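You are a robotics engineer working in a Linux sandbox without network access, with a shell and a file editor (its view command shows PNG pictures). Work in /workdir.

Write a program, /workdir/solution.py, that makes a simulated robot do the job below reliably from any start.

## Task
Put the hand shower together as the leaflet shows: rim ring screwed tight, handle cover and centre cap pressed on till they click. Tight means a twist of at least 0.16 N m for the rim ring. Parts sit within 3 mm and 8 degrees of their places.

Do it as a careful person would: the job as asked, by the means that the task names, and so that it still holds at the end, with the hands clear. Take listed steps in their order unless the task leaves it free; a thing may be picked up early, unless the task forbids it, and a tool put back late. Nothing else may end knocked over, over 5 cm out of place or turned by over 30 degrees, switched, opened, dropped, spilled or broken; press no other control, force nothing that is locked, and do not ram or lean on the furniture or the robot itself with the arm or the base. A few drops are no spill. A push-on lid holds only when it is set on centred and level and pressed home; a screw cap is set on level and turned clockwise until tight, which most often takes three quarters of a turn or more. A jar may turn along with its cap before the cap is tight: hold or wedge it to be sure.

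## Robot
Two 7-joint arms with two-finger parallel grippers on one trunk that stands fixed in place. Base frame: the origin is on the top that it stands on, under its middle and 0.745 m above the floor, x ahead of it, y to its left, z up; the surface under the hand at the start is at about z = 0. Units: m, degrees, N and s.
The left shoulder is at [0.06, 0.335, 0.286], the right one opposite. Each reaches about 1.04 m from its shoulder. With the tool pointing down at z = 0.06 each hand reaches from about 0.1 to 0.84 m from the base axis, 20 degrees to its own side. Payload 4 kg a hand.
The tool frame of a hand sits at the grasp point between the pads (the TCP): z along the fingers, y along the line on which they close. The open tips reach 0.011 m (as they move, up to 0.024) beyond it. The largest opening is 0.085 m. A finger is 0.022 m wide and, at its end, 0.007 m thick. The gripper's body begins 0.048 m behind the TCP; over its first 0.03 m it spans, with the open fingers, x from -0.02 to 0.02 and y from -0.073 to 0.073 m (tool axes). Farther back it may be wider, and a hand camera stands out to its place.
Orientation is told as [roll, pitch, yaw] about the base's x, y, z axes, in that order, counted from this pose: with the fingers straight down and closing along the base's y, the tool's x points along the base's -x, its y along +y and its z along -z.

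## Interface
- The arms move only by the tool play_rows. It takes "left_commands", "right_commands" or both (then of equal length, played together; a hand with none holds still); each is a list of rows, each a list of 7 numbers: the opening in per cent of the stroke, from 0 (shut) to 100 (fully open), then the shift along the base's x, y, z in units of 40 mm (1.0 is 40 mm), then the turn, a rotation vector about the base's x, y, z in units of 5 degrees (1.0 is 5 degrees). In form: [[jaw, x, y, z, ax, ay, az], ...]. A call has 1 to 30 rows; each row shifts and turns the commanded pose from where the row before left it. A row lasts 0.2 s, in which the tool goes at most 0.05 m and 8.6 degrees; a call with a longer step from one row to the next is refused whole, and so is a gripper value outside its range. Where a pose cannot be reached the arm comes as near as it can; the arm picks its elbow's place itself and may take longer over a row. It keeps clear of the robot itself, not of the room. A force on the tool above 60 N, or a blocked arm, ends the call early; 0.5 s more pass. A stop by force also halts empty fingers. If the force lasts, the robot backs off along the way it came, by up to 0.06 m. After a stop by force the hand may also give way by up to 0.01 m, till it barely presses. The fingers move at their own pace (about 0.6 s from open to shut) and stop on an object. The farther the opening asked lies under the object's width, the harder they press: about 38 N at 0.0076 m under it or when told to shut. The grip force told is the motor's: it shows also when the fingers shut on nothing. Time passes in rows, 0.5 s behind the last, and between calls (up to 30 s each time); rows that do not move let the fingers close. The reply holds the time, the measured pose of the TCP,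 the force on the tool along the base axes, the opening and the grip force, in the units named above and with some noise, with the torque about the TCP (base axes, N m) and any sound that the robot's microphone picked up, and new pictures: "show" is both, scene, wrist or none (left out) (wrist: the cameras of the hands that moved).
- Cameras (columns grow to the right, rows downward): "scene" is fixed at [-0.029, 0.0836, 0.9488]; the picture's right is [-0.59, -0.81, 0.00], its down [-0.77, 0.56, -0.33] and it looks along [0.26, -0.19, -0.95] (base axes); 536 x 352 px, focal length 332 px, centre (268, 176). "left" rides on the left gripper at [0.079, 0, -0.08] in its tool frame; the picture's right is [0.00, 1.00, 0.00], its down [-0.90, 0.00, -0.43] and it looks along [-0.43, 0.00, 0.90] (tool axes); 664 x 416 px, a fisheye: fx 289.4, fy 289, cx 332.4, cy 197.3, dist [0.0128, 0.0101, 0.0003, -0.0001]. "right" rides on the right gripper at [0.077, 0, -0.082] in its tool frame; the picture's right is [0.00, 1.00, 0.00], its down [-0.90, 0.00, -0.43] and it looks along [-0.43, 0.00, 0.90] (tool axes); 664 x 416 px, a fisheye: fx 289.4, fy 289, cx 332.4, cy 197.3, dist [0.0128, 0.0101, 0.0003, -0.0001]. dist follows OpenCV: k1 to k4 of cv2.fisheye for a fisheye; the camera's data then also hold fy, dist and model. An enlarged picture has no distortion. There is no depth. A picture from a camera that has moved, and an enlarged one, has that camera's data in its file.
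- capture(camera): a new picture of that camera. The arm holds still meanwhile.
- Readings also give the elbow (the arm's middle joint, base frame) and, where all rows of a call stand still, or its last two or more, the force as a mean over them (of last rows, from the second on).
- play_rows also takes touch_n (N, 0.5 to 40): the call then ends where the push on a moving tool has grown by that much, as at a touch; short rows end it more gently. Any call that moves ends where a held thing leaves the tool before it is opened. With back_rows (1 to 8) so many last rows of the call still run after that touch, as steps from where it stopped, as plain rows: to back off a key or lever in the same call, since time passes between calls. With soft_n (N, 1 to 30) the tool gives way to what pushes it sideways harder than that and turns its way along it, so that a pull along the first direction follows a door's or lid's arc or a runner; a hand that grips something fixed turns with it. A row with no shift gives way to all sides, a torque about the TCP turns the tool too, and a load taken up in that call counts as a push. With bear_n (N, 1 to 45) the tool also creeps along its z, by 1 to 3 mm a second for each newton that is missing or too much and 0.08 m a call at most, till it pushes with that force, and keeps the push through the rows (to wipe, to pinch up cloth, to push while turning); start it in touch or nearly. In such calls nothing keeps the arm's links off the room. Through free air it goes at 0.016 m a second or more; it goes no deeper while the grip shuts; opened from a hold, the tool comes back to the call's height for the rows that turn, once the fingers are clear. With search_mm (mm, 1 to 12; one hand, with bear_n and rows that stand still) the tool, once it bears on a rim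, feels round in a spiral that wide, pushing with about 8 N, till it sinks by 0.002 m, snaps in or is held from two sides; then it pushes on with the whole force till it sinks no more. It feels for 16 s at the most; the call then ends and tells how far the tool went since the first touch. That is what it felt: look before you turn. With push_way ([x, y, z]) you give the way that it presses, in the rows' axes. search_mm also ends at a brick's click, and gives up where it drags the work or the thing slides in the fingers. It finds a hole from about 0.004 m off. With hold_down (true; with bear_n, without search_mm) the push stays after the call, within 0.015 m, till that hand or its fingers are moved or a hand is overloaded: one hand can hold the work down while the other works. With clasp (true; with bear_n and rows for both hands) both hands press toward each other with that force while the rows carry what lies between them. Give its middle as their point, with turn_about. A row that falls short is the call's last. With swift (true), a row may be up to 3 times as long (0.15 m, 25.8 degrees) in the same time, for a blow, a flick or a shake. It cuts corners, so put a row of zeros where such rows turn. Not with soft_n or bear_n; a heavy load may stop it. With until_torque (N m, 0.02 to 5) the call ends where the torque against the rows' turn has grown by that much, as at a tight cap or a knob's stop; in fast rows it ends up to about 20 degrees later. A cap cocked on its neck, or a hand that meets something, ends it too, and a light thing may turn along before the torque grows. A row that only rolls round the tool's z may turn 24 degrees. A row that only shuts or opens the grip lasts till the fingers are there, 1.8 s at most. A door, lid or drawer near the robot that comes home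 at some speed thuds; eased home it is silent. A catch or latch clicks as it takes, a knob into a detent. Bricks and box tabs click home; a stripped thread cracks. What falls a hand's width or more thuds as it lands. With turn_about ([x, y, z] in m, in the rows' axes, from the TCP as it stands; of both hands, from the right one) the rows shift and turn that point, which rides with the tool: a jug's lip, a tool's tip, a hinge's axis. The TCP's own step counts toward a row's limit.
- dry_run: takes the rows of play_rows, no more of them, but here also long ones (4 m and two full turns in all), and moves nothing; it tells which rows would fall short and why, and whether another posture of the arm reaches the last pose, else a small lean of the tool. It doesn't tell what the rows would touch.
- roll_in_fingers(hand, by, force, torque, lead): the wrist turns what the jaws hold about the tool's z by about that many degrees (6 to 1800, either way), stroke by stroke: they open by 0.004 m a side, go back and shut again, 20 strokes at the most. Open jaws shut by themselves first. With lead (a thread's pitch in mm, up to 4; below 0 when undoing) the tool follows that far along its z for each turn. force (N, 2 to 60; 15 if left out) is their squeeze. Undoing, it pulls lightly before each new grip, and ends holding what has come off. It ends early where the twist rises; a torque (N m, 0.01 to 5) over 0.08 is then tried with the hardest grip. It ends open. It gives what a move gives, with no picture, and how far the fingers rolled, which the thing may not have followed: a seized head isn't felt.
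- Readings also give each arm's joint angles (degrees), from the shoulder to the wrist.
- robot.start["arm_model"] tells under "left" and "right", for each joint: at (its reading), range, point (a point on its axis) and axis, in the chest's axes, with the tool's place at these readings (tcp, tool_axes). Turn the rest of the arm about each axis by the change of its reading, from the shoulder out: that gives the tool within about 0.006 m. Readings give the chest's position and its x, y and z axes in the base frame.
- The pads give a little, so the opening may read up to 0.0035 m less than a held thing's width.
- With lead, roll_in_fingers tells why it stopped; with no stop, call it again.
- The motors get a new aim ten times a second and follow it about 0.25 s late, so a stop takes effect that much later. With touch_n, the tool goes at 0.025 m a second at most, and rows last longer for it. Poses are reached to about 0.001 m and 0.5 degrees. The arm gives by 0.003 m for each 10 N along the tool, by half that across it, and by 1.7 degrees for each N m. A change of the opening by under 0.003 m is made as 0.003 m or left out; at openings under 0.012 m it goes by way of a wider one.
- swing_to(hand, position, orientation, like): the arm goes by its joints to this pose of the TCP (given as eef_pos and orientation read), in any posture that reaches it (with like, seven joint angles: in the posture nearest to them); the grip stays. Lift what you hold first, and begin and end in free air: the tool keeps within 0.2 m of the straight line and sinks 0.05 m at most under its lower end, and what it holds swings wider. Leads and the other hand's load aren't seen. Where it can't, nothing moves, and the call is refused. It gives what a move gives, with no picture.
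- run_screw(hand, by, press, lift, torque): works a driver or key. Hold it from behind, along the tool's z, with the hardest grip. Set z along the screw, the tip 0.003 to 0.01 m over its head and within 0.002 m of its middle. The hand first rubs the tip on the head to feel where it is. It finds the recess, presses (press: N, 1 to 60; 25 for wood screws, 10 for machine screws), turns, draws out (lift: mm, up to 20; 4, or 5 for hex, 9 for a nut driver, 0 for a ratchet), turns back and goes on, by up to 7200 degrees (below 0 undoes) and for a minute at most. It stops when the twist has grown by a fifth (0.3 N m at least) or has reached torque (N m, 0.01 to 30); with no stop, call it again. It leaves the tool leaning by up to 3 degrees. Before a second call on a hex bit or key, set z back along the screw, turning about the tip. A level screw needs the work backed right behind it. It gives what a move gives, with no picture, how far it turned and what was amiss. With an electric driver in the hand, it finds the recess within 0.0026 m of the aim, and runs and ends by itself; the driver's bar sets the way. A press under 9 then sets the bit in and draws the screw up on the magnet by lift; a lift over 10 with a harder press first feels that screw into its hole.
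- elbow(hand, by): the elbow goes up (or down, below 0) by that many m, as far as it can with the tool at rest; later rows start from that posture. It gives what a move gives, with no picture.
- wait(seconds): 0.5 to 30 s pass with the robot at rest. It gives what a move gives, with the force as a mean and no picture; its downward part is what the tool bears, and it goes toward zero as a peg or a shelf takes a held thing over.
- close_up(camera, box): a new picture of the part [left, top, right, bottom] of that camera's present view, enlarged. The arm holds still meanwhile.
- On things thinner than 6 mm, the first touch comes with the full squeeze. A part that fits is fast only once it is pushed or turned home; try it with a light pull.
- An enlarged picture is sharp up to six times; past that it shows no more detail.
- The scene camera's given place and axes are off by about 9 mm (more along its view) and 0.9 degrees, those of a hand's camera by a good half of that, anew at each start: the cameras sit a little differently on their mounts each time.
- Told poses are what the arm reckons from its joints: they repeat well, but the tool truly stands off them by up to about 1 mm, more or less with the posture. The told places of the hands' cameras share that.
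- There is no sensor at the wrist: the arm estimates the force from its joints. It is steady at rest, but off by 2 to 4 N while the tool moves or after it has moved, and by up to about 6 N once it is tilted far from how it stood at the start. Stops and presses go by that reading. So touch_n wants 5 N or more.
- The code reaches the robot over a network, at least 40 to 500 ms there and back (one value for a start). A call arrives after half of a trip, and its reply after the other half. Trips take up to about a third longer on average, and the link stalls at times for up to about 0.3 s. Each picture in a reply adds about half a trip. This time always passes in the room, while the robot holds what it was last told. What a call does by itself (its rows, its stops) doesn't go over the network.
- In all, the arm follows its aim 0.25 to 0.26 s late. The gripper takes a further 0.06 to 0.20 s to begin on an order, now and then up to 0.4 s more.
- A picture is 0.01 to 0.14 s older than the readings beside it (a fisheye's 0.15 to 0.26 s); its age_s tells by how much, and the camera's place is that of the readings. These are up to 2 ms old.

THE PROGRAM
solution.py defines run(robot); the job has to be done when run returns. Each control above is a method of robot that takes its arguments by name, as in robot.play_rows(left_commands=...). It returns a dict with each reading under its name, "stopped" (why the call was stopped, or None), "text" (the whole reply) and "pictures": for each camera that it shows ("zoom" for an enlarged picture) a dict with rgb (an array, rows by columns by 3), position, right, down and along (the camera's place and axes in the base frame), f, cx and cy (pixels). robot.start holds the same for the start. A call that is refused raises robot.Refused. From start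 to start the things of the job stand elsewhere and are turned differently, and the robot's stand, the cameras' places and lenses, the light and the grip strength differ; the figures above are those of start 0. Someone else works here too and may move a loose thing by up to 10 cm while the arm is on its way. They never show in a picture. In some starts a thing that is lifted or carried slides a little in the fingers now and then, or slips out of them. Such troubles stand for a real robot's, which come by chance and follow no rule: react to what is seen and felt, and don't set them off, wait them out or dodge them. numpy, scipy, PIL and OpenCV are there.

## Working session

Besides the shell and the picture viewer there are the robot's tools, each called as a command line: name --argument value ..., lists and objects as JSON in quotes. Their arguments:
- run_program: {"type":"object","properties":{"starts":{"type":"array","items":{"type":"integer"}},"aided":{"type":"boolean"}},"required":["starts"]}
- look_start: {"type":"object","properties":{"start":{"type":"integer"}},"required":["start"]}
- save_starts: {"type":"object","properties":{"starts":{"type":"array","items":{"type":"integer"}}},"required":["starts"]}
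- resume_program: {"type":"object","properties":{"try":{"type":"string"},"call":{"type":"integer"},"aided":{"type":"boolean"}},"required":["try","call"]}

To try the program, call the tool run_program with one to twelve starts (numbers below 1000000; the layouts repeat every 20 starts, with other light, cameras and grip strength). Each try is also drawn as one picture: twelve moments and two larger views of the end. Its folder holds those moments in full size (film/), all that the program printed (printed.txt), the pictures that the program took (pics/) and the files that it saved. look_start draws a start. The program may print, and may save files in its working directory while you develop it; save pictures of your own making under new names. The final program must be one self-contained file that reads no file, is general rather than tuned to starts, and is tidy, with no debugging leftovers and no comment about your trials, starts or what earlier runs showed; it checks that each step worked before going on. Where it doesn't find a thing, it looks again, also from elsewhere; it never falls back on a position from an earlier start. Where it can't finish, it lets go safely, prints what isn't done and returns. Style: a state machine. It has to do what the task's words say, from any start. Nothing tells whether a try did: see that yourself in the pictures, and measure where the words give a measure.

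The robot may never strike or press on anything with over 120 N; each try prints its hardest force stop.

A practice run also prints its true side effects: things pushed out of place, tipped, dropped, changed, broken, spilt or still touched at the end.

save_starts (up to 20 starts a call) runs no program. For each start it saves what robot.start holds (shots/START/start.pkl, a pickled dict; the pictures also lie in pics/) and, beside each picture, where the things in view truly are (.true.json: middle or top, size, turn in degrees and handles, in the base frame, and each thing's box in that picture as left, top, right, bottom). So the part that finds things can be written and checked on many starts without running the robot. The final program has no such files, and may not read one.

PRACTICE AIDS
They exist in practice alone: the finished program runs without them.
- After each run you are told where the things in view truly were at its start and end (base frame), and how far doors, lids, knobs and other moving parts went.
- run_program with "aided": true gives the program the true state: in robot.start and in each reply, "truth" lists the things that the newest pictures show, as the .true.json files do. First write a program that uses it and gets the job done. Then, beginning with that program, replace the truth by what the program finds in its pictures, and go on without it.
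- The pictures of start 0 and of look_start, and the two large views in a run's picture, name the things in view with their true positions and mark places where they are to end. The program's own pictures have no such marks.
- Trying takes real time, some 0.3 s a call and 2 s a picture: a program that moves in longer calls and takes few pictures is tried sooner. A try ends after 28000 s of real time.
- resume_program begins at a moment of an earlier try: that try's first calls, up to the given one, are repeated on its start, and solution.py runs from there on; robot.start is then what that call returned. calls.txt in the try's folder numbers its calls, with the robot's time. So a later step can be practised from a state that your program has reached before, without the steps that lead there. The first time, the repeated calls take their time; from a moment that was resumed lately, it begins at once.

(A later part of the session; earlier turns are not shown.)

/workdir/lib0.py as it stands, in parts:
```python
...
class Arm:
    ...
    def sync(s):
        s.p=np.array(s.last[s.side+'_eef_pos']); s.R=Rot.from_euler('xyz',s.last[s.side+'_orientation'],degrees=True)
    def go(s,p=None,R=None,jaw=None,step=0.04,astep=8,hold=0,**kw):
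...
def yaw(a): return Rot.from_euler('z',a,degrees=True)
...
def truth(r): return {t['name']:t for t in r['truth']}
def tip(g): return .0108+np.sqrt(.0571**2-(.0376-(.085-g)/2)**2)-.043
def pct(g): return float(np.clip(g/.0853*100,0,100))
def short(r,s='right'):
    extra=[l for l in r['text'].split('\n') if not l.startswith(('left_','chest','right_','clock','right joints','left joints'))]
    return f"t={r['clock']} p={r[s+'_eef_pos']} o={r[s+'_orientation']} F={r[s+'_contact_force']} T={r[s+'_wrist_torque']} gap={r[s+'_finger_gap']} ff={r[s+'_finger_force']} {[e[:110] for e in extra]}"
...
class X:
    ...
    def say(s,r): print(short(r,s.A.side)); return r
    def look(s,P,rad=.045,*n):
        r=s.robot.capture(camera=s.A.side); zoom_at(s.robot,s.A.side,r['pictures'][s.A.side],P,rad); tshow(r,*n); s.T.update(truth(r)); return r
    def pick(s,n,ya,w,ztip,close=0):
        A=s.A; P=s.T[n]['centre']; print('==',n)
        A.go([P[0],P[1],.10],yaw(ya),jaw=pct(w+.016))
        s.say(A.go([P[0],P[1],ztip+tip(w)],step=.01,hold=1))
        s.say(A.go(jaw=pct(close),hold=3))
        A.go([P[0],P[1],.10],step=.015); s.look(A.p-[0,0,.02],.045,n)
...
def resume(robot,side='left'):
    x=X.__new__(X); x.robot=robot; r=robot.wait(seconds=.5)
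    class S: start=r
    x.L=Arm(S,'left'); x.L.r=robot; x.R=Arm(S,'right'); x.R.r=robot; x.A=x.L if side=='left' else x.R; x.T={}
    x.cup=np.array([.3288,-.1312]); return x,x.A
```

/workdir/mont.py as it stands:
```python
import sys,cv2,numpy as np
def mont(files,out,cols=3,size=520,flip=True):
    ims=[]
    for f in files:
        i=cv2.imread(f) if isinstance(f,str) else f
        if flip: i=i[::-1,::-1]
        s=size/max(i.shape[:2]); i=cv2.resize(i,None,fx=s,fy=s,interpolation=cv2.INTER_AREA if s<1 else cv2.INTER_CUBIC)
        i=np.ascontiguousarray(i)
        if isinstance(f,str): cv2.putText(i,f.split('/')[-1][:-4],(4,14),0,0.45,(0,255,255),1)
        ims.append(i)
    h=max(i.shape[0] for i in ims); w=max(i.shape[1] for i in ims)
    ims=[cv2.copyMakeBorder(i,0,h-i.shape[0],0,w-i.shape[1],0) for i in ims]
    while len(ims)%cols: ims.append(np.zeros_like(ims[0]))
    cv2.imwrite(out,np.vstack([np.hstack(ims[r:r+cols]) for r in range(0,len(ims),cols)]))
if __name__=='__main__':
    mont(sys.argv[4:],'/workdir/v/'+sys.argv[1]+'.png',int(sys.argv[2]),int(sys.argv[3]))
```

```bash
cd /workdir; head -24 runs/019_start1/printed.txt | cut -c1-220; head -24 runs/019_start1/calls.txt | tail -1; grep -n "" runs/019_start1/calls.txt | sed -n 186,215p | tr '\n' ';'
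```

```text
0 135.0 0.0554 [0.3, 0.5, 0.1] [0.01, 0.07, 0.12] 0.0595 ['stopped in row 3 (left hand): the torque grew by the amount asked; the commanded pose is now the measured one']
   lim 0.3 [('rim ring', -85.0, [0.329, -0.132, 0.044]), ('hand sho', -45.0, [0.368, -0.142, 0.015]), ('shower b', -45.0, [0.377, -0.179, 0.033])]
0 120.1 0.0554 [0.2, 0.5, -0.1] [-0.17, -0.06, -0.21] 0.0595 []
0 104.8 0.0553 [0.6, 0.8, 0.1] [-0.2, 0.18, 0.09] 0.0595 []
0 90.0 0.0552 [1.1, 1.1, -0.2] [0.0, 0.24, -0.23] 0.0595 []
0 75.2 0.0551 [1.0, -0.2, -0.4] [-0.07, 0.21, -0.11] 0.0595 []
0 59.9 0.055 [0.5, 0.6, -0.3] [-0.08, 0.14, -0.2] 0.0595 []
0 44.9 0.0555 [0.6, 1.7, -0.8] [-0.06, 0.14, -0.12] 0.0595 []
0 30.2 0.0566 [1.2, 0.9, -1.2] [-0.09, 0.39, -0.01] 0.0595 []
0 15.0 0.0566 [0.3, 1.2, -0.8] [-0.02, 0.3, -0.13] 0.0595 []
1 134.9 0.0583 [1.4, 0.8, -1.6] [0.14, 0.23, -0.07] 0.0595 []
1 120.0 0.0582 [1.5, 1.1, 0.3] [0.0, 0.22, -0.04] 0.0595 []
1 105.2 0.0581 [1.2, 0.4, -0.4] [-0.03, 0.43, -0.01] 0.0595 []
1 90.4 0.0581 [1.1, -0.7, -0.9] [0.27, 0.13, -0.09] 0.0595 []
1 80.1 0.0579 [0.2, 1.8, -0.2] [-0.27, 0.25, -0.29] 0.0595 ['stopped in row 3 (left hand): the torque grew by the amount asked; the commanded pose is now the measured one']
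   lim 0.45 [('rim ring', 85.0, [0.328, -0.131, 0.043]), ('shower b', -44.0, [0.376, -0.179, 0.033]), ('hand sho', -45.0, [0.368, -0.142, 0.015])]
1 73.0 0.0579 [-0.4, -1.1, -0.1] [0.16, 0.13, -0.09] 0.0595 ['stopped in row 3 (left hand): the torque grew by the amount asked; the commanded pose is now the measured one']
   lim 0.6 [('rim ring', 80.0, [0.329, -0.13, 0.043]), ('shower b', -45.0, [0.377, -0.178, 0.033]), ('hand sho', -45.0, [0.368, -0.142, 0.015])]
1 70.4 0.0578 [-0.3, -1.0, -0.3] [0.09, 0.22, -0.33] 0.06 ['stopped in row 3 (left hand): the torque grew by the amount asked; the commanded pose is now the measured one']
   lim 0.9 [('rim ring', 83.0, [0.328, -0.131, 0.043]), ('shower b', -44.0, [0.376, -0.179, 0.033]), ('hand sho', -45.0, [0.368, -0.142, 0.015])]
1 56.6 0.058 [2.2, 0.0, -0.6] [0.0, 0.17, 0.54] 0.0592 []
1 42.1 0.0579 [0.1, 1.2, -0.3] [-0.14, 0.09, 0.88] 0.06 []
2 143.2 0.0594 [-0.4, 1.3, 0.0] [-0.39, 0.06, -0.18] 0.0595 ['stopped in row 3 (left hand): the torque grew by the amount asked; the commanded pose is now the measured one']
   lim 1.3 [('rim ring', 81.0, [0.328, -0.131, 0.043]), ('shower b', -44.0, [0.376, -0.179, 0.033]), ('hand sho', -45.0, [0.368, -0.142, 0.015])]
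24 31.0 s play_rows
186:186 224.7 s capture;187:187 226.6 s play_rows;188:188 227.7 s wait;189:189 230.0 s play_rows;190:190 233.6 s play_rows;191:191 235.4 s play_rows;192:192 237.4 s play_rows;193:193 237.5 s capture;194:194 238.8 s play_rows;195:195 240.1 s play_rows;196:196 241.3 s play_rows;197:197 242.5 s play_rows;198:198 243.8 s play_rows;199:199 245.8 s play_rows;200:200 247.0 s play_rows;201:201 248.2 s play_rows;202:202 250.4 s play_rows;203:203 251.8 s play_rows;204:204 255.5 s play_rows;205:205 257.3 s play_rows;206:206 258.6 s play_rows;207:207 259.8 s play_rows;208:208 261.0 s play_rows;209:209 262.3 s play_rows;210:210 263.6 s play_rows;211:211 263.7 s capture;212:212 265.0 s play_rows;213:213 265.2 s capture;214:214 266.3 s play_rows;215:215 266.5 s capture;
```

```bash
cd /workdir
cat lib0.py > solution.py; cat >> solution.py <<'EOF'
def run(robot):
    x,A=resume(robot); n='rim ring'; A.jaw=0
    def tr():
        T=truth(robot.capture(camera='left')); x.T.update(T); print([(k[:8],t['yaw'],t['centre']) for k,t in T.items() if k in ('rim ring','shower body','hand shower board','centre cap')])
    for i in range(3):
        r=robot.roll_in_fingers(hand='left',by=1080 if i==0 else 120,force=25,torque=.4,lead=2); print(short(r,'left')[:150],[l for l in r['text'].split('\n') if not l.startswith(('left','right','chest'))]); tr()
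    A.last=r; A.sync()
    x.say(A.go(jaw=pct(.075),hold=2)); A.go([*A.p[:2],.1],step=.01); A.go(R=yaw(135)); x.look([*x.cup,.045],.045,n,'seal')
    n='centre cap'; x.T.update(truth(robot.capture(camera='scene')))
    P=x.T[n]['centre']; A.go([*P[:2],.11],jaw=100); x.look(P,.025,n)
    x.pick(n,135,.018,.0155)
    off=np.array(x.T[n]['centre'])-A.p; print('offset',off); C=x.cup-off[:2]
    x.say(A.go([*C,.10],step=.02)); x.look([*x.cup,.065],.035,n)
    x.say(A.go([*C,.085],step=.01))
    x.say(A.go([*C,.06],step=.002,touch_n=6)); x.look([*x.cup,.055],.035,n)
    x.say(A.go([*C,.055],step=.002,touch_n=25)); x.look([*x.cup,.055],.035,n)
    x.say(A.go(jaw=pct(.03),hold=2)); A.go([*C,.1],step=.01); x.look([*x.cup,.05],.035,n)
    A.go([*x.cup,.09],jaw=0,hold=3)
    x.say(A.go([*x.cup,.06],step=.002,touch_n=40)); tr(); A.go([*x.cup,.1],jaw=100,step=.01); x.look([*x.cup,.05],.035,n)
EOF
```

```text
(no output)
```

resume_program --try "017_start1" --call 142 --aided true

```text
start 1: the program ran to its end; ended at 292 s after 42 calls; force stops 0; side effects: none; picture: runs/020_start1/film.png
truly, at the start (base frame, m): bead cartridge middle [0.524, -0.223, 0.02], turned -129.0 degrees; swirl wheel middle [0.21, 0.067, 0.016], turned 165.0 degrees; spreader plate middle [0.289, -0.238, 0.016], turned 139.0 degrees; nozzle plate middle [0.323, 0.013, 0.018], turned -60.0 degrees; rim seal middle [0.177, -0.014, 0.022], turned -45.0 degrees; handle cover middle [0.552, -0.299, 0.019], turned -141.0 degrees; rim ring middle [0.374, -0.303, 0.019], turned 79.0 degrees; centre cap middle [0.491, -0.166, 0.018], turned 2.0 degrees; hand shower leaflet middle [0.53, 0.044, 0.133], turned -47.0 degrees; shower body middle [0.376, -0.178, 0.033], turned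 -45.0 degrees; hand shower board middle [0.368, -0.142, 0.015], turned -45.0 degrees
truly, at the end (base frame, m): nozzle plate middle [0.329, -0.131, 0.04], turned -61.0 degrees; rim seal middle [0.329, -0.131, 0.034], turned -45.0 degrees; handle cover middle [0.397, -0.198, 0.03], turned 135.0 degrees; rim ring middle [0.329, -0.131, 0.043], turned 81.0 degrees; centre cap middle [0.329, -0.131, 0.053], turned 3.0 degrees; shower body middle [0.376, -0.178, 0.033], turned -45.0 degrees; hand shower board middle [0.368, -0.142, 0.015], turned -45.0 degrees; hand shower leaflet middle [0.53, 0.044, 0.133], turned -47.0 degrees
0.131, 0.043]), ('centre c', 2.0, [0.491, -0.166, 0.018]), ('shower b', -44.0, [0.376, -0.178, 0.033]), ('hand sho', -45.0, [0.368, -0.141, 0.015])]
t=256.6 p=[0.3306, -0.1305, 0.0604] o=[0.3, 0.3, 0.0] F=[0.0, 1.1, -0.6] T=[-0.27, -0.01, -0.04] gap=0.0747 ff=0.1 []
    rim ring [0.328, -0.131, 0.043] [0.059, 0.059, 0.013] 82.0 0 [0.036, 0.049]
    rim seal [0.329, -0.132, 0.034] [0.059, 0.059, 0.004] -45.0 0 [0.032, 0.036]
    centre cap [0.491, -0.166, 0.018] [0.018, 0.018, 0.012] 2.0 0 [0.012, 0.024]
== centre cap
t=268.2 p=[0.4911, -0.1661, 0.04] o=[0.1, 0.1, 135.3] F=[0.7, 0.5, -0.1] T=[-0.07, 0.2, 0.22] gap=0.0335 ff=0.1 []
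t=270.3 p=[0.4911, -0.1661, 0.0401] o=[0.1, 0.1, 135.3] F=[0.6, 0.4, 0.1] T=[-0.06, 0.2, 0.22] gap=0.018 ff=44.0 []
    centre cap [0.491, -0.167, 0.078] [0.018, 0.018, 0.012] 2.0 0 [0.072, 0.084]
offset [ 0.    -0.001 -0.022]
t=274.6 p=[0.3286, -0.1295, 0.1004] o=[0.0, 0.2, 135.3] F=[-0.1, 0.3, -0.9] T=[-0.05, 0.01, 0.04] gap=0.018 ff=43.5 []
    centre cap [0.329, -0.13, 0.078] [0.018, 0.018, 0.012] 2.0 0 [0.072, 0.084]
t=276.0 p=[0.3289, -0.1295, 0.0841] o=[0.0, 0.1, 135.3] F=[0.4, 0.1, 0.3] T=[0.03, 0.16, 0.26] gap=0.018 ff=44.2 []
t=277.8 p=[0.3287, -0.1305, 0.0802] o=[0.0, 0.1, 135.3] F=[-0.1, 1.8, 1.2] T=[-0.25, -0.07, -0.01] gap=0.018 ff=43.0 ['stopped in row 6 (left hand): the force on the tool changed by as much as was asked; the commanded pose now li']
    centre cap [0.329, -0.131, 0.058] [0.018, 0.018, 0.012] 2.0 0 [0.052, 0.064]
t=281.3 p=[0.3293, -0.13, 0.0758] o=[0.0, 0.1, 135.3] F=[0.1, 1.8, 1.3] T=[-0.2, 0.09, -0.05] gap=0.018 ff=44.2 ['stopped in row 11 (left hand): the force on the tool changed by as much as was asked; the commanded pose now l']
    centre cap [0.329, -0.13, 0.054] [0.018, 0.018, 0.012] 2.0 0 [0.048, 0.06]
t=283.1 p=[0.3292, -0.1301, 0.0757] o=[0.0, 0.1, 135.3] F=[0.3, 1.2, -0.2] T=[-0.21, 0.08, -0.06] gap=0.0305 ff=0.1 []
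    centre cap [0.329, -0.131, 0.054] [0.018, 0.018, 0.012] 3.0 0 [0.048, 0.06]
t=290.2 p=[0.3284, -0.1309, 0.082] o=[0.0, 0.0, 135.3] F=[0.7, 1.3, 2.2] T=[-0.01, -0.03, -0.12] gap=0.0 ff=34.1 ['heard: snap', 'stopped in row 15 (left hand): the force on the tool changed by as much as was asked; the commanded pose now l']
[('rim ring', 81.0, [0.329, -0.131, 0.043]), ('centre c', 3.0, [0.329, -0.131, 0.053]), ('shower b', -45.0, [0.376, -0.178, 0.033]), ('hand sho', -45.0, [0.368, -0.142, 0.015])]
    centre cap [0.329, -0.131, 0.053] [0.018, 0.018, 0.012] 3.0 0 [0.047, 0.059]
```

```bash
cd /workdir; head -8 runs/020_start1/printed.txt | cut -c1-600; python3 mont.py a 4 420 $(ls runs/020_start1/pics/*_zoom.png)
```

```text
t=230.9 p=[0.3293, -0.13, 0.0603] o=[0.6, 0.0, 9.9] F=[0.9, 0.5, -0.2] T=[0.05, 0.07, -0.11] gap=0.0745 ff=0.1 ['fingers rolled: 712.0', 'strokes: 6', ['clock: 230.9', 'fingers rolled: 712.0', 'strokes: 6', 'stopped: the twist at the wrist rose to the torque asked for']
[('rim ring', 80.0, [0.329, -0.131, 0.043]), ('centre c', 2.0, [0.491, -0.166, 0.018]), ('shower b', -45.0, [0.377, -0.178, 0.033]), ('hand sho', -45.0, [0.368, -0.141, 0.015])]
t=243.0 p=[0.3297, -0.1307, 0.0603] o=[0.5, 0.3, 7.0] F=[1.4, 0.6, 0.7] T=[-0.08, 0.32, -0.01] gap=0.074 ff=0.1 ['fingers rolled: 2.0', 'strokes: 2',  ['clock: 243.0', 'fingers rolled: 2.0', 'strokes: 2', 'stopped: the twist at the wrist rose to the torque asked for']
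[('rim ring', 82.0, [0.329, -0.131, 0.043]), ('centre c', 2.0, [0.491, -0.166, 0.018]), ('shower b', -45.0, [0.377, -0.179, 0.033]), ('hand sho', -45.0, [0.368, -0.141, 0.015])]
t=255.2 p=[0.3307, -0.1305, 0.0604] o=[0.3, 0.3, 0.0] F=[0.2, 1.0, -0.5] T=[-0.27, 0.03, -0.04] gap=0.0747 ff=0.0 ['fingers rolled: 2.0', 'strokes: 2' ['clock: 255.2', 'fingers rolled: 2.0', 'strokes: 2', 'stopped: the twist at the wrist rose to the torque asked for']
[('rim ring', 82.0, [0.328, -0.131, 0.043]), ('centre c', 2.0, [0.491, -0.166, 0.018]), ('shower b', -44.0, [0.376, -0.178, 0.033]), ('hand sho', -45.0, [0.368, -0.141, 0.015])]
t=256.6 p=[0.3306, -0.1305, 0.0604] o=[0.3, 0.3, 0.0] F=[0.0, 1.1, -0.6] T=[-0.27, -0.01, -0.04] gap=0.0747 ff=0.1 []
    rim ring [0.328, -0.131, 0.043] [0.059, 0.059, 0.013] 82.0 0 [0.036, 0.049]
```

View /workdir/v/a.png

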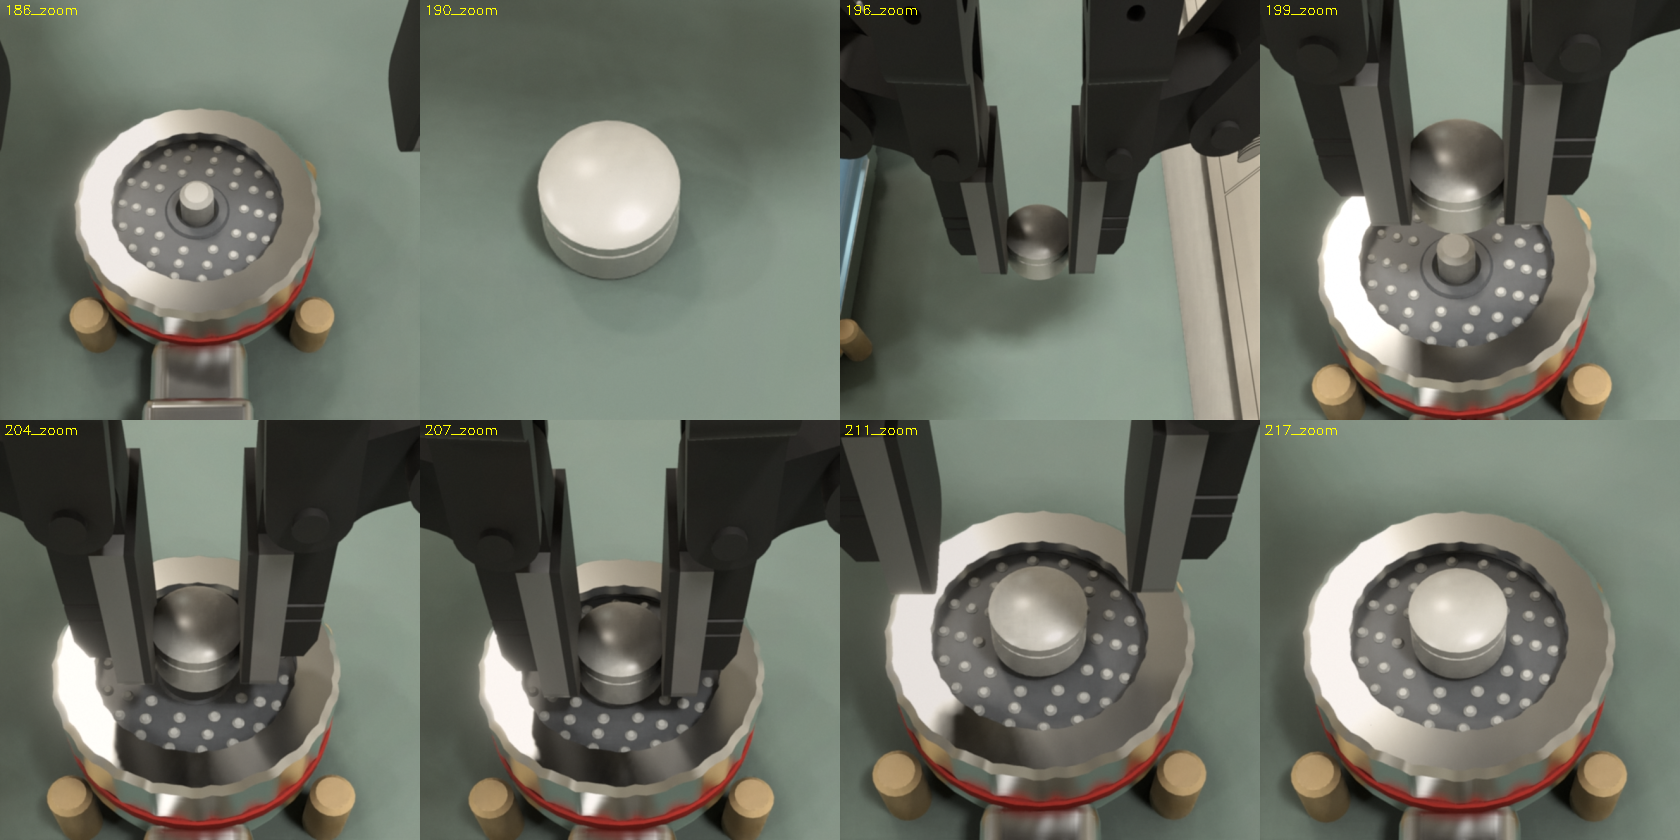

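```bash
cd /workdir
grep -n "" runs/017_start1/calls.txt | sed -n 100,112p | tr '\n' ';'
cat lib0.py > solution.py; cat >> solution.py <<'EOF'
def run(robot):
    x,A=resume(robot); n='rim seal'; A.jaw=0
    def tr():
        T=truth(robot.capture(camera='left')); x.T.update(T); print([(k[:8],t['yaw'],t['tilt'],t['centre']) for k,t in T.items() if k in (n,)])
    print(A.p); C=A.p[:2].copy(); tr()
    for g in (.031,.035,.040,.045,.050,.054,.057,.062):
        x.say(A.go([*C,.0505+tip(g)],jaw=pct(g),hold=2)); x.look([*x.cup,.045],.045,n)
EOF
```

```text
100:100 126.3 s play_rows;101:101 126.5 s capture;102:102 128.8 s play_rows;103:103 130.6 s play_rows;104:104 132.4 s play_rows;105:105 134.2 s play_rows;106:106 135.5 s play_rows;107:107 135.6 s capture;108:108 135.8 s close_up;109:109 138.5 s play_rows;110:110 139.8 s play_rows;111:111 140.8 s play_rows;112:112 141.8 s play_rows;
```

resume_program --try "017_start1" --call 110 --aided true

```text
start 1: the program ran to its end; ended at 155 s after 26 calls; force stops 0; side effects: none; picture: runs/021_start1/film.png
truly, at the start (base frame, m): bead cartridge middle [0.524, -0.223, 0.02], turned -129.0 degrees; swirl wheel middle [0.21, 0.067, 0.016], turned 165.0 degrees; spreader plate middle [0.289, -0.238, 0.016], turned 139.0 degrees; nozzle plate middle [0.323, 0.013, 0.018], turned -60.0 degrees; rim seal middle [0.177, -0.014, 0.022], turned -45.0 degrees; handle cover middle [0.552, -0.299, 0.019], turned -141.0 degrees; rim ring middle [0.374, -0.303, 0.019], turned 79.0 degrees; centre cap middle [0.491, -0.166, 0.018], turned 2.0 degrees; hand shower leaflet middle [0.53, 0.044, 0.133], turned -47.0 degrees; shower body middle [0.376, -0.178, 0.033], turned -45.0 degrees; hand shower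 board middle [0.368, -0.142, 0.015], turned -45.0 degrees
truly, at the end (base frame, m): spreader plate middle [0.328, -0.131, 0.03], turned 134.0 degrees; nozzle plate middle [0.328, -0.131, 0.04], turned -60.0 degrees; rim seal middle [0.321, -0.139, 0.041], turned -47.0 degrees; handle cover middle [0.396, -0.199, 0.03], turned 135.0 degrees; rim ring middle [0.374, -0.303, 0.019], turned 79.0 degrees; centre cap middle [0.491, -0.166, 0.018], turned 2.0 degrees; shower body middle [0.376, -0.178, 0.033], turned -45.0 degrees; hand shower board middle [0.368, -0.141, 0.015], turned -45.0 degrees; hand shower leaflet middle [0.53, 0.044, 0.133], turned -47.0 degrees
[ 0.3299 -0.1311  0.0793]
[('rim seal', -45.0, 2, [0.329, -0.131, 0.061])]
t=142.3 p=[0.3303, -0.131, 0.0749] o=[-0.1, 0.0, 134.9] F=[1.1, 0.5, -0.5] T=[0.14, 0.17, 0.11] gap=0.0312 ff=0.0 []
    rim seal [0.322, -0.138, 0.041] [0.059, 0.059, 0.004] -47.0 24 [0.026, 0.056]
t=144.0 p=[0.3301, -0.1312, 0.074] o=[-0.1, 0.0, 134.9] F=[-0.4, 0.6, 0.4] T=[0.0, -0.14, 0.04] gap=0.0352 ff=0.1 []
    rim seal [0.321, -0.139, 0.041] [0.059, 0.059, 0.004] -47.0 25 [0.026, 0.056]
t=146.0 p=[0.3302, -0.1313, 0.0741] o=[-0.1, 0.0, 134.9] F=[-0.3, 0.5, 0.5] T=[0.01, -0.13, 0.05] gap=0.04 ff=0.1 []
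    rim seal [0.321, -0.139, 0.041] [0.059, 0.059, 0.004] -47.0 25 [0.026, 0.056]
t=147.8 p=[0.3302, -0.1312, 0.073] o=[-0.1, 0.0, 134.9] F=[1.2, -0.3, 1.1] T=[0.06, 0.19, -0.02] gap=0.0452 ff=0.1 []
    rim seal [0.321, -0.139, 0.041] [0.059, 0.059, 0.004] -47.0 25 [0.026, 0.056]
t=149.7 p=[0.3303, -0.1314, 0.0721] o=[-0.1, 0.0, 134.9] F=[1.0, 1.3, 0.6] T=[-0.14, 0.33, -0.08] gap=0.05 ff=0.0 []
    rim seal [0.321, -0.139, 0.041] [0.059, 0.059, 0.004] -47.0 25 [0.026, 0.056]
t=151.3 p=[0.3301, -0.1312, 0.0709] o=[-0.1, 0.0, 134.9] F=[1.1, 0.7, -0.4] T=[-0.14, 0.44, -0.09] gap=0.054 ff=0.0 []
    rim seal [0.321, -0.139, 0.041] [0.059, 0.059, 0.004] -47.0 25 [0.026, 0.056]
t=153.0 p=[0.3302, -0.1313, 0.0709] o=[-0.1, 0.1, 134.9] F=[1.1, 0.7, -0.4] T=[-0.14, 0.45, -0.09] gap=0.0573 ff=0.0 []
    rim seal [0.321, -0.139, 0.041] [0.059, 0.059, 0.004] -47.0 25 [0.026, 0.056]
t=154.6 p=[0.3304, -0.1313, 0.0699] o=[-0.1, 0.0, 134.9] F=[0.6, -0.6, 0.7] T=[0.07, 0.17, 0.03] gap=0.062 ff=0.0 []
    rim seal [0.321, -0.139, 0.041] [0.059, 0.059, 0.004] -47.0 25 [0.026, 0.056]
```

```bash
cd /workdir; cat lib0.py > solution.py; cat >> solution.py <<'EOF'
def run(robot):
    x=X(robot); x.T.update(truth(robot.capture(camera='scene'))); x.A=A=x.L
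    n='rim seal'; ya=135; x.cup=np.array([.3288,-.1312])
    for g in (.038,.041,.045):
        P=np.array(x.T[n]['centre']); G=P[:2]
        A.go([*G,.055],yaw(ya),jaw=pct(.030),step=.01,hold=3)
        x.say(A.go([*G,.042],step=.001,touch_n=5)); z=A.p[2]; print('stand top',z-tip(.030))
        x.say(A.go([*G,z-.0015],step=.001,hold=1))
        x.say(A.go(jaw=pct(g),hold=3)); x.look(P,.035,n)
        x.say(A.go([*G,.07],step=.004)); x.look(P+[0,0,.02],.045,n)
        if x.T[n]['centre'][2]>.035: break
    else: return
    x.say(A.go([*G,.11],step=.01)); x.look(P+[0,0,.065],.045,n)
    C=x.cup
    x.say(A.go([*C,.11],step=.02)); x.look([*x.cup,.07],.05,n)
    x.say(A.go([*C,.08],step=.01))
    x.say(A.go([*C,.064],step=.001,touch_n=5)); print('tip',A.p[2]-tip(g)); x.look([*x.cup,.045],.045,n)
    x.say(A.go([*C,A.p[2]+.001],jaw=pct(.030),hold=3)); x.look([*x.cup,.045],.045,n)
    x.say(A.go([*C,.11],step=.01)); x.look([*x.cup,.04],.045,n)
EOF
```

```text
(no output)
```

resume_program --try "009_start1" --call 100 --aided true

```text
start 1: the program ran to its end; ended at 159 s after 28 calls; force stops 0; side effects: none; picture: runs/022_start1/film.png
truly, at the start (base frame, m): bead cartridge middle [0.524, -0.223, 0.02], turned -129.0 degrees; swirl wheel middle [0.21, 0.067, 0.016], turned 165.0 degrees; spreader plate middle [0.289, -0.238, 0.016], turned 139.0 degrees; nozzle plate middle [0.323, 0.013, 0.018], turned -60.0 degrees; rim seal middle [0.177, -0.014, 0.022], turned -45.0 degrees; handle cover middle [0.552, -0.299, 0.019], turned -141.0 degrees; rim ring middle [0.374, -0.303, 0.019], turned 79.0 degrees; centre cap middle [0.491, -0.166, 0.018], turned 2.0 degrees; hand shower leaflet middle [0.53, 0.044, 0.133], turned -47.0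 degrees; shower body middle [0.376, -0.178, 0.033], turned -45.0 degrees; hand shower board middle [0.368, -0.142, 0.015], turned -45.0 degrees
truly, at the end (base frame, m): nozzle plate middle [0.329, -0.131, 0.04], turned -61.0 degrees; rim seal middle [0.177, -0.014, 0.022], turned -43.0 degrees; handle cover middle [0.396, -0.199, 0.03], turned 135.0 degrees; rim ring middle [0.374, -0.303, 0.019], turned 79.0 degrees; centre cap middle [0.491, -0.166, 0.018], turned 2.0 degrees; hand shower board middle [0.368, -0.141, 0.015], turned -45.0 degrees; shower body middle [0.376, -0.178, 0.033], turned -45.0 degrees; hand shower leaflet middle [0.53, 0.044, 0.133], turned -47.0 degrees
t=131.8 p=[0.1774, -0.0143, 0.046] o=[0.0, -0.2, 134.8] F=[0.6, 1.0, 0.7] T=[-0.08, 0.13, 0.02] gap=0.0295 ff=0.1 ['stopped in row 12 (left hand): the force on the tool changed by as much as was asked; the commanded pose now l']
stand top 0.022000355873012856
t=133.0 p=[0.1774, -0.0145, 0.0459] o=[0.0, -0.1, 134.9] F=[0.1, 1.0, 2.6] T=[-0.05, 0.11, 0.03] gap=0.03 ff=0.2 []
t=134.9 p=[0.1769, -0.0146, 0.0454] o=[0.1, 0.0, 134.9] F=[2.3, -1.1, 2.7] T=[0.03, 0.04, 0.15] gap=0.0375 ff=0.0 []
    rim seal [0.177, -0.015, 0.024] [0.059, 0.059, 0.004] -45.0 3 [0.02, 0.028]
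t=137.3 p=[0.1766, -0.0137, 0.0697] o=[0.0, -0.1, 134.9] F=[1.3, -0.4, -1.4] T=[0.1, 0.13, -0.16] gap=0.038 ff=0.1 []
    rim seal [0.177, -0.014, 0.022] [0.059, 0.059, 0.004] -44.0 0 [0.02, 0.024]
t=142.5 p=[0.177, -0.0137, 0.0461] o=[0.0, -0.1, 135.4] F=[1.3, 0.6, 0.8] T=[-0.03, 0.0, 0.09] gap=0.03 ff=0.0 ['stopped in row 12 (left hand): the force on the tool changed by as much as was asked; the commanded pose now l']
stand top 0.02210035587301286
t=143.7 p=[0.1769, -0.0137, 0.0461] o=[0.0, -0.1, 135.4] F=[0.7, 0.9, 2.9] T=[-0.01, -0.01, 0.1] gap=0.03 ff=0.3 []
t=145.4 p=[0.1766, -0.0144, 0.0451] o=[0.1, 0.0, 135.4] F=[1.2, 0.5, 3.4] T=[-0.02, 0.3, -0.03] gap=0.0408 ff=0.1 []
    rim seal [0.177, -0.014, 0.024] [0.059, 0.059, 0.004] -44.0 4 [0.02, 0.029]
t=147.8 p=[0.1774, -0.0142, 0.0695] o=[0.0, -0.1, 135.4] F=[-0.1, -0.5, -0.5] T=[-0.06, 0.09, -0.21] gap=0.0408 ff=0.0 []
    rim seal [0.178, -0.014, 0.022] [0.059, 0.059, 0.004] -43.0 0 [0.02, 0.024]
t=152.8 p=[0.1777, -0.0143, 0.0459] o=[-0.1, -0.1, 134.9] F=[1.6, 1.4, 0.9] T=[-0.01, 0.19, 0.03] gap=0.03 ff=0.2 ['stopped in row 12 (left hand): the force on the tool changed by as much as was asked; the commanded pose now l']
stand top 0.02190035587301286
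t=154.1 p=[0.1777, -0.0145, 0.0459] o=[-0.1, -0.1, 134.9] F=[1.4, 1.6, 3.3] T=[0.02, 0.2, 0.04] gap=0.03 ff=0.1 []
t=155.9 p=[0.1781, -0.0142, 0.0454] o=[0.1, 0.2, 134.9] F=[1.1, -0.5, 2.5] T=[0.1, 0.36, -0.21] gap=0.0447 ff=0.0 []
    rim seal [0.177, -0.014, 0.022] [0.059, 0.059, 0.004] -43.0 0 [0.02, 0.024]
t=158.4 p=[0.1783, -0.0137, 0.0703] o=[0.1, 0.2, 134.9] F=[0.0, 0.8, -1.3] T=[0.01, -0.01, -0.16] gap=0.0447 ff=0.1 []
    rim seal [0.177, -0.014, 0.022] [0.059, 0.059, 0.004] -43.0 0 [0.02, 0.024]
```

```bash
cd /workdir; head -8 runs/022_start1/printed.txt | cut -c1-200; python3 mont.py a 4 420 $(ls runs/022_start1/pics/*_zoom.png)
```

```text
t=131.8 p=[0.1774, -0.0143, 0.046] o=[0.0, -0.2, 134.8] F=[0.6, 1.0, 0.7] T=[-0.08, 0.13, 0.02] gap=0.0295 ff=0.1 ['stopped in row 12 (left hand): the force on the tool changed by as much as was asked
stand top 0.022000355873012856
t=133.0 p=[0.1774, -0.0145, 0.0459] o=[0.0, -0.1, 134.9] F=[0.1, 1.0, 2.6] T=[-0.05, 0.11, 0.03] gap=0.03 ff=0.2 []
t=134.9 p=[0.1769, -0.0146, 0.0454] o=[0.1, 0.0, 134.9] F=[2.3, -1.1, 2.7] T=[0.03, 0.04, 0.15] gap=0.0375 ff=0.0 []
    rim seal [0.177, -0.015, 0.024] [0.059, 0.059, 0.004] -45.0 3 [0.02, 0.028]
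t=137.3 p=[0.1766, -0.0137, 0.0697] o=[0.0, -0.1, 134.9] F=[1.3, -0.4, -1.4] T=[0.1, 0.13, -0.16] gap=0.038 ff=0.1 []
    rim seal [0.177, -0.014, 0.022] [0.059, 0.059, 0.004] -44.0 0 [0.02, 0.024]
t=142.5 p=[0.177, -0.0137, 0.0461] o=[0.0, -0.1, 135.4] F=[1.3, 0.6, 0.8] T=[-0.03, 0.0, 0.09] gap=0.03 ff=0.0 ['stopped in row 12 (left hand): the force on the tool changed by as much as was asked; t
```

View /workdir/v/a.png

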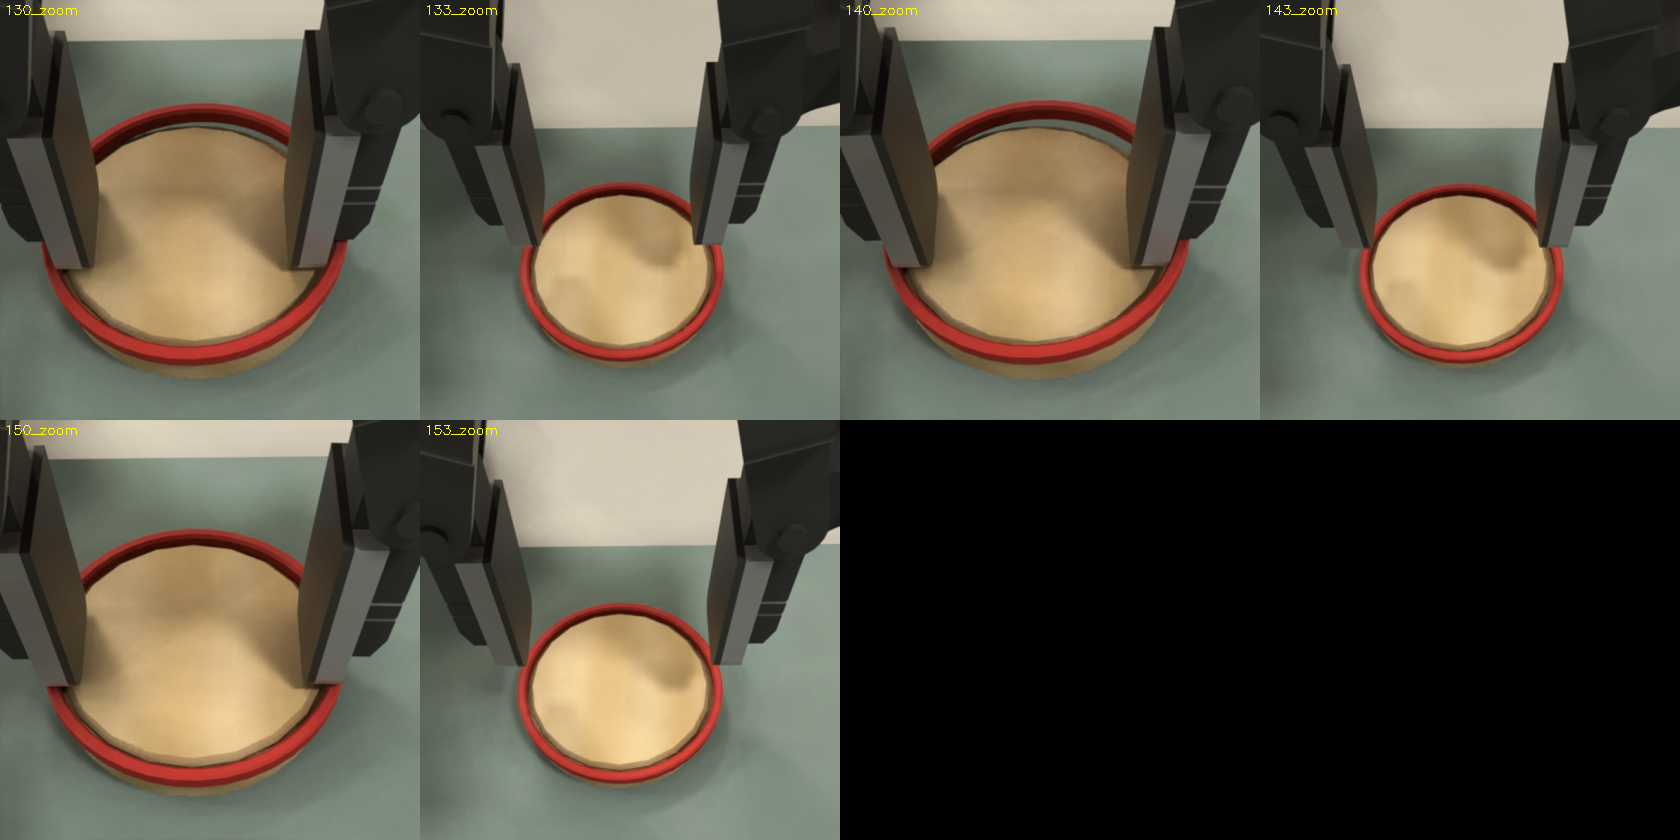

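```bash
cd /workdir; cat lib0.py > solution.py; cat >> solution.py <<'EOF'
def run(robot):
    x,A=resume(robot); n='rim seal'; A.jaw=0; rng=np.random.default_rng(1)
    def tr(tag):
        T=truth(robot.capture(camera='left')); x.T.update(T); t=x.T[n]; r=A.last
        if 'nozzle plate' in T: x.cup=np.array(T['nozzle plate']['centre'][:2])*.5+x.cup*.5
        print('  ',tag,np.round((np.array(t['centre'])-[*x.cup,0])*1000,1),'tilt',t['tilt'],'gap',r['left_finger_gap'],r['left_finger_force'],'z',r['left_eef_pos'][2],r['left_contact_force'][2], '' if n in T else 'UNSEEN'); return np.array(t['centre'])
    for k in range(8):
        A.go([*x.cup,.095],yaw(135),step=.01); P=tr('held'); off=P-A.last['left_eef_pos']
        C=x.cup-off[:2]+rng.uniform(-.0007,.0007,2); step=(.001,.003,.01,.0005)[k%4]; print('trial',k,step,np.round(off*1000,1))
        A.go([*C,.082],step=.01)
        A.go([*C,.0712],step=step,hold=2); tr('down')
        A.go([*C,.0465+tip(.04)],jaw=pct(.04),hold=2); tr('40')
        A.go([*C,.0465+tip(.062)],jaw=pct(.062),hold=2); P=tr('62')
        for j in range(3):
            if P[2]<.0355: break
            d=P[:2]-x.cup; ya=np.degrees(np.arctan2(d[1],d[0]))+90; ya=120+(ya-120+90)%180-90
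            A.go([*x.cup,.09],step=.01); A.go(R=yaw(ya),jaw=pct(.011),hold=3)
            A.go([*x.cup,.0468+tip(.011)],step=.002,touch_n=6); tr('in')
            A.go([*x.cup,.0468+tip(.036)],jaw=pct(.036),hold=2); P=tr('spread')
        if P[2]>.0355: return
        A.go([*x.cup,.09],step=.01); A.go(R=yaw(135),jaw=pct(.07),hold=2)
        A.go([*x.cup,.0315+tip(.0587)],step=.005); A.go(jaw=0,hold=3); A.go([*x.cup,.095],step=.02,hold=2)
        if A.last['left_finger_gap']<.02: tr('lost'); return
EOF
```

```text
(no output)
```

resume_program --try "017_start1" --call 110 --aided true

```text
start 1: the program ran to its end; ended at 172 s after 28 calls; force stops 0; side effects: none; picture: runs/023_start1/film.png
truly, at the start (base frame, m): bead cartridge middle [0.524, -0.223, 0.02], turned -129.0 degrees; swirl wheel middle [0.21, 0.067, 0.016], turned 165.0 degrees; spreader plate middle [0.289, -0.238, 0.016], turned 139.0 degrees; nozzle plate middle [0.323, 0.013, 0.018], turned -60.0 degrees; rim seal middle [0.177, -0.014, 0.022], turned -45.0 degrees; handle cover middle [0.552, -0.299, 0.019], turned -141.0 degrees; rim ring middle [0.374, -0.303, 0.019], turned 79.0 degrees; centre cap middle [0.491, -0.166, 0.018], turned 2.0 degrees; hand shower leaflet middle [0.53, 0.044, 0.133], turned -47.0 degrees; shower body middle [0.376, -0.178, 0.033], turned -45.0 degrees; hand shower board middle [0.368, -0.142, 0.015], turned -45.0 degrees
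truly, at the end (base frame, m): nozzle plate middle [0.328, -0.131, 0.04], turned -58.0 degrees; rim seal middle [0.328, -0.131, 0.034], turned -45.0 degrees; handle cover middle [0.396, -0.198, 0.03], turned 136.0 degrees; rim ring middle [0.374, -0.303, 0.019], turned 79.0 degrees; centre cap middle [0.491, -0.166, 0.018], turned 2.0 degrees; shower body middle [0.376, -0.178, 0.033], turned -45.0 degrees; hand shower board middle [0.368, -0.142, 0.015], turned -45.0 degrees; hand shower leaflet middle [0.53, 0.044, 0.133], turned -47.0 degrees
   held [-0.9  0.1 77. ] tilt 2 gap 0.0272 43.3 z 0.0957 -2.0 
trial 0 0.001 [ -0.8   0.5 -18.7]
   down [ 0.1  0.  54. ] tilt 1 gap 0.0272 43.0 z 0.0713 0.4 
   40 [ 5.5  5.  41. ] tilt 26 gap 0.04 0.0 z 0.069 0.3 
   62 [ 5.8  6.  41. ] tilt 26 gap 0.062 0.1 z 0.0655 0.2 
   in [ 5.9  6.  41. ] tilt 24 gap 0.0107 0.0 z 0.0726 -0.1 
   spread [ 3.4  2.5 43. ] tilt 18 gap 0.0355 0.1 z 0.0704 1.3 
   in [ 0.2  0.3 34. ] tilt 0 gap 0.0107 0.0 z 0.0725 0.6 
   spread [ 0.1  0.1 34. ] tilt 0 gap 0.0355 0.1 z 0.0714 0.3 
   lost [ 0.1  0.1 34. ] tilt 0 gap 0.0 34.8 z 0.095 -1.3
```

```bash
cd /workdir; cat lib0.py > solution.py; cat >> solution.py <<'EOF'
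def run(robot):
    x,A=resume(robot); n='rim seal'; A.jaw=0; rng=np.random.default_rng(1); S=np.array([.2546,-.0565])
    def tr(tag,ref):
        T=truth(robot.capture(camera='left')); x.T.update(T); t=x.T[n]; r=A.last
        print('  ',tag,np.round((np.array(t['centre'])-[*ref[:2],0])*1000,1),'tilt',t['tilt'],'gap',r['left_finger_gap'],r['left_finger_force'],'z',r['left_eef_pos'][2],r['left_contact_force'][2], '' if n in T else 'UNSEEN'); return np.array(t['centre'])
    A.go([*x.cup,.11],step=.01); A.go([*S,.11]); A.go([*S,.05],step=.02); A.go([*S,.0375],step=.003,touch_n=6); tr('down',S)
    A.go([*S,.0135+tip(.068)],jaw=pct(.068),hold=2); P=tr('open',S); A.go([*S,.07],step=.02); x.look(P,.045)
    for k,(ya,dz,er,jw) in enumerate(((135,0,0,0),(100,.0005,.001,0),(160,-.001,-.001,0),(135,0,0,-1),(135,0,0,0))):
        ey=np.array([-np.sin(np.radians(ya)),np.cos(np.radians(ya))]); G=P[:2]+ey*(.0271+er); g=.016; print('trial',k)
        if jw<0: G=P[:2]; g=.028
        A.go([*G,.06],yaw(ya),jaw=pct(g),step=.02,hold=2); A.go([*G,.043],step=.01)
        A.go([*G,.033],step=.001,touch_n=5); z=A.p[2]; print('   board',z-tip(g))
        A.go([*G,z+dz],jaw=pct(.041) if jw<0 else 0,hold=3); tr('shut',P)
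        A.go([*G,.06],step=.004); Q=tr('lift',P); x.look(Q,.045)
        if Q[2]<.02: P=Q; continue
        A.go([*(G+.03),.1]); A.go([*G,.06]); tr('carried',P)
        if k==4: break
        A.go([*G,z+.002],step=.004); A.go(jaw=pct(g),hold=2); P=tr('set',P); A.go([*G,.06],step=.01)
    off=Q-A.last['left_eef_pos']; C=x.cup-off[:2]
    A.go([*G,.1]); A.go([*C,.1]); x.look([*x.cup,.06],.05); A.go([*C,.08],step=.01); A.go([*C,.066],step=.001,touch_n=5); tr('touch',x.cup); x.look([*x.cup,.045],.045)
    A.go(jaw=pct(.014),hold=2); tr('open',x.cup); A.go([*C,.1],step=.01); tr('up',x.cup);  x.look([*x.cup,.045],.045)
EOF
```

```text
(no output)
```

resume_program --try "017_start1" --call 110 --aided true

```text
start 1: the program ran to its end; ended at 243 s after 102 calls; force stops 0; side effects: none; picture: runs/024_start1/film.png
truly, at the start (base frame, m): bead cartridge middle [0.524, -0.223, 0.02], turned -129.0 degrees; swirl wheel middle [0.21, 0.067, 0.016], turned 165.0 degrees; spreader plate middle [0.289, -0.238, 0.016], turned 139.0 degrees; nozzle plate middle [0.323, 0.013, 0.018], turned -60.0 degrees; rim seal middle [0.177, -0.014, 0.022], turned -45.0 degrees; handle cover middle [0.552, -0.299, 0.019], turned -141.0 degrees; rim ring middle [0.374, -0.303, 0.019], turned 79.0 degrees; centre cap middle [0.491, -0.166, 0.018], turned 2.0 degrees; hand shower leaflet middle [0.53, 0.044, 0.133], turned -47.0 degrees; shower body middle [0.376, -0.178, 0.033], turned -45.0 degrees; hand shower board middle [0.368, -0.142, 0.015], turned -45.0 degrees
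truly, at the end (base frame, m): nozzle plate middle [0.329, -0.131, 0.04], turned -62.0 degrees; rim seal middle [0.329, -0.131, 0.034], turned -52.0 degrees; handle cover middle [0.396, -0.199, 0.03], turned 135.0 degrees; rim ring middle [0.374, -0.303, 0.019], turned 79.0 degrees; centre cap middle [0.491, -0.166, 0.018], turned 2.0 degrees; shower body middle [0.376, -0.178, 0.033], turned -45.0 degrees; hand shower board middle [0.368, -0.142, 0.015], turned -45.0 degrees; hand shower leaflet middle [0.53, 0.044, 0.133], turned -47.0 degrees
   down [-0.6  0.5 19. ] tilt 2 gap 0.0272 43.4 z 0.0372 0.3 
   open [ 2.4  2.5 14. ] tilt 0 gap 0.0685 0.0 z 0.0306 0.7 
trial 0
   board 0.01138421271261792
   shut [ 0. -1. 14.] tilt 0 gap 0.0045 40.2 z 0.0363 0.1 
   lift [ 0.  0. 38.] tilt 0 gap 0.0045 39.4 z 0.0606 -0.2 
   carried [ 1. -1. 38.] tilt 0 gap 0.0045 40.3 z 0.0598 0.4 
   set [ 0. -1. 14.] tilt 0 gap 0.016 0.1 z 0.0383 0.1 
trial 1
   board 0.01138421271261792
   shut [ 0. -1. 14.] tilt 0 gap 0.0045 40.2 z 0.0362 0.0 
   lift [ 0. -1. 38.] tilt 0 gap 0.0045 40.3 z 0.0603 -1.5 
   carried [-1. -1. 38.] tilt 0 gap 0.0045 40.2 z 0.0601 0.0 
   set [ 0. -1. 14.] tilt 0 gap 0.016 0.0 z 0.0381 0.3 
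trial 2
   board 0.011184212712617915
   shut [ 1.  1. 15.] tilt 1 gap 0.0045 40.6 z 0.036 1.5 
   lift [ 1.  1. 39.] tilt 1 gap 0.0045 41.2 z 0.0603 -1.3 
   carried [ 1.  1. 38.] tilt 1 gap 0.0045 40.7 z 0.0596 -0.8 
   set [ 1.  1. 14.] tilt 0 gap 0.016 0.0 z 0.0379 0.6 
trial 3
   board 0.011429795104150993
   shut [ 0.  0. 15.] tilt 1 gap 0.0408 0.1 z 0.0356 -0.2 
   lift [ 0.  0. 39.] tilt 1 gap 0.0408 0.1 z 0.0602 -1.0 
   carried [ 0.  0. 39.] tilt 1 gap 0.0408 0.0 z 0.0598 -0.1 
   set [ 1.  0. 14.] tilt 0 gap 0.028 0.1 z 0.0376 0.6 
trial 4
   board 0.01138421271261792
   shut [ 0.  0. 14.] tilt 0 gap 0.0045 40.2 z 0.0361 0.3 
   lift [ 0.  0. 38.] tilt 0 gap 0.0045 40.6 z 0.0605 -1.9 
   carried [ 0.  0. 38.] tilt 0 gap 0.0045 40.4 z 0.0596 -0.6 
   touch [ 0.2  0.2 48. ] tilt 0 gap 0.0045 40.0 z 0.0698 1.2 
   open [ 0.2  0.2 34. ] tilt 0 gap 0.014 0.1 z 0.0697 2.4 
   up [ 0.2  0.2 34. ] tilt 0 gap 0.014 0.0 z 0.1002 -1.1
```

```bash
cd /workdir; head -8 runs/024_start1/printed.txt | cut -c1-200; python3 mont.py a 3 480 $(ls runs/024_start1/pics/*_zoom.png)
```

```text
   down [-0.6  0.5 19. ] tilt 2 gap 0.0272 43.4 z 0.0372 0.3 
   open [ 2.4  2.5 14. ] tilt 0 gap 0.0685 0.0 z 0.0306 0.7 
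trial 0
   board 0.01138421271261792
   shut [ 0. -1. 14.] tilt 0 gap 0.0045 40.2 z 0.0363 0.1 
   lift [ 0.  0. 38.] tilt 0 gap 0.0045 39.4 z 0.0606 -0.2 
   carried [ 1. -1. 38.] tilt 0 gap 0.0045 40.3 z 0.0598 0.4 
   set [ 0. -1. 14.] tilt 0 gap 0.016 0.1 z 0.0383 0.1 
```

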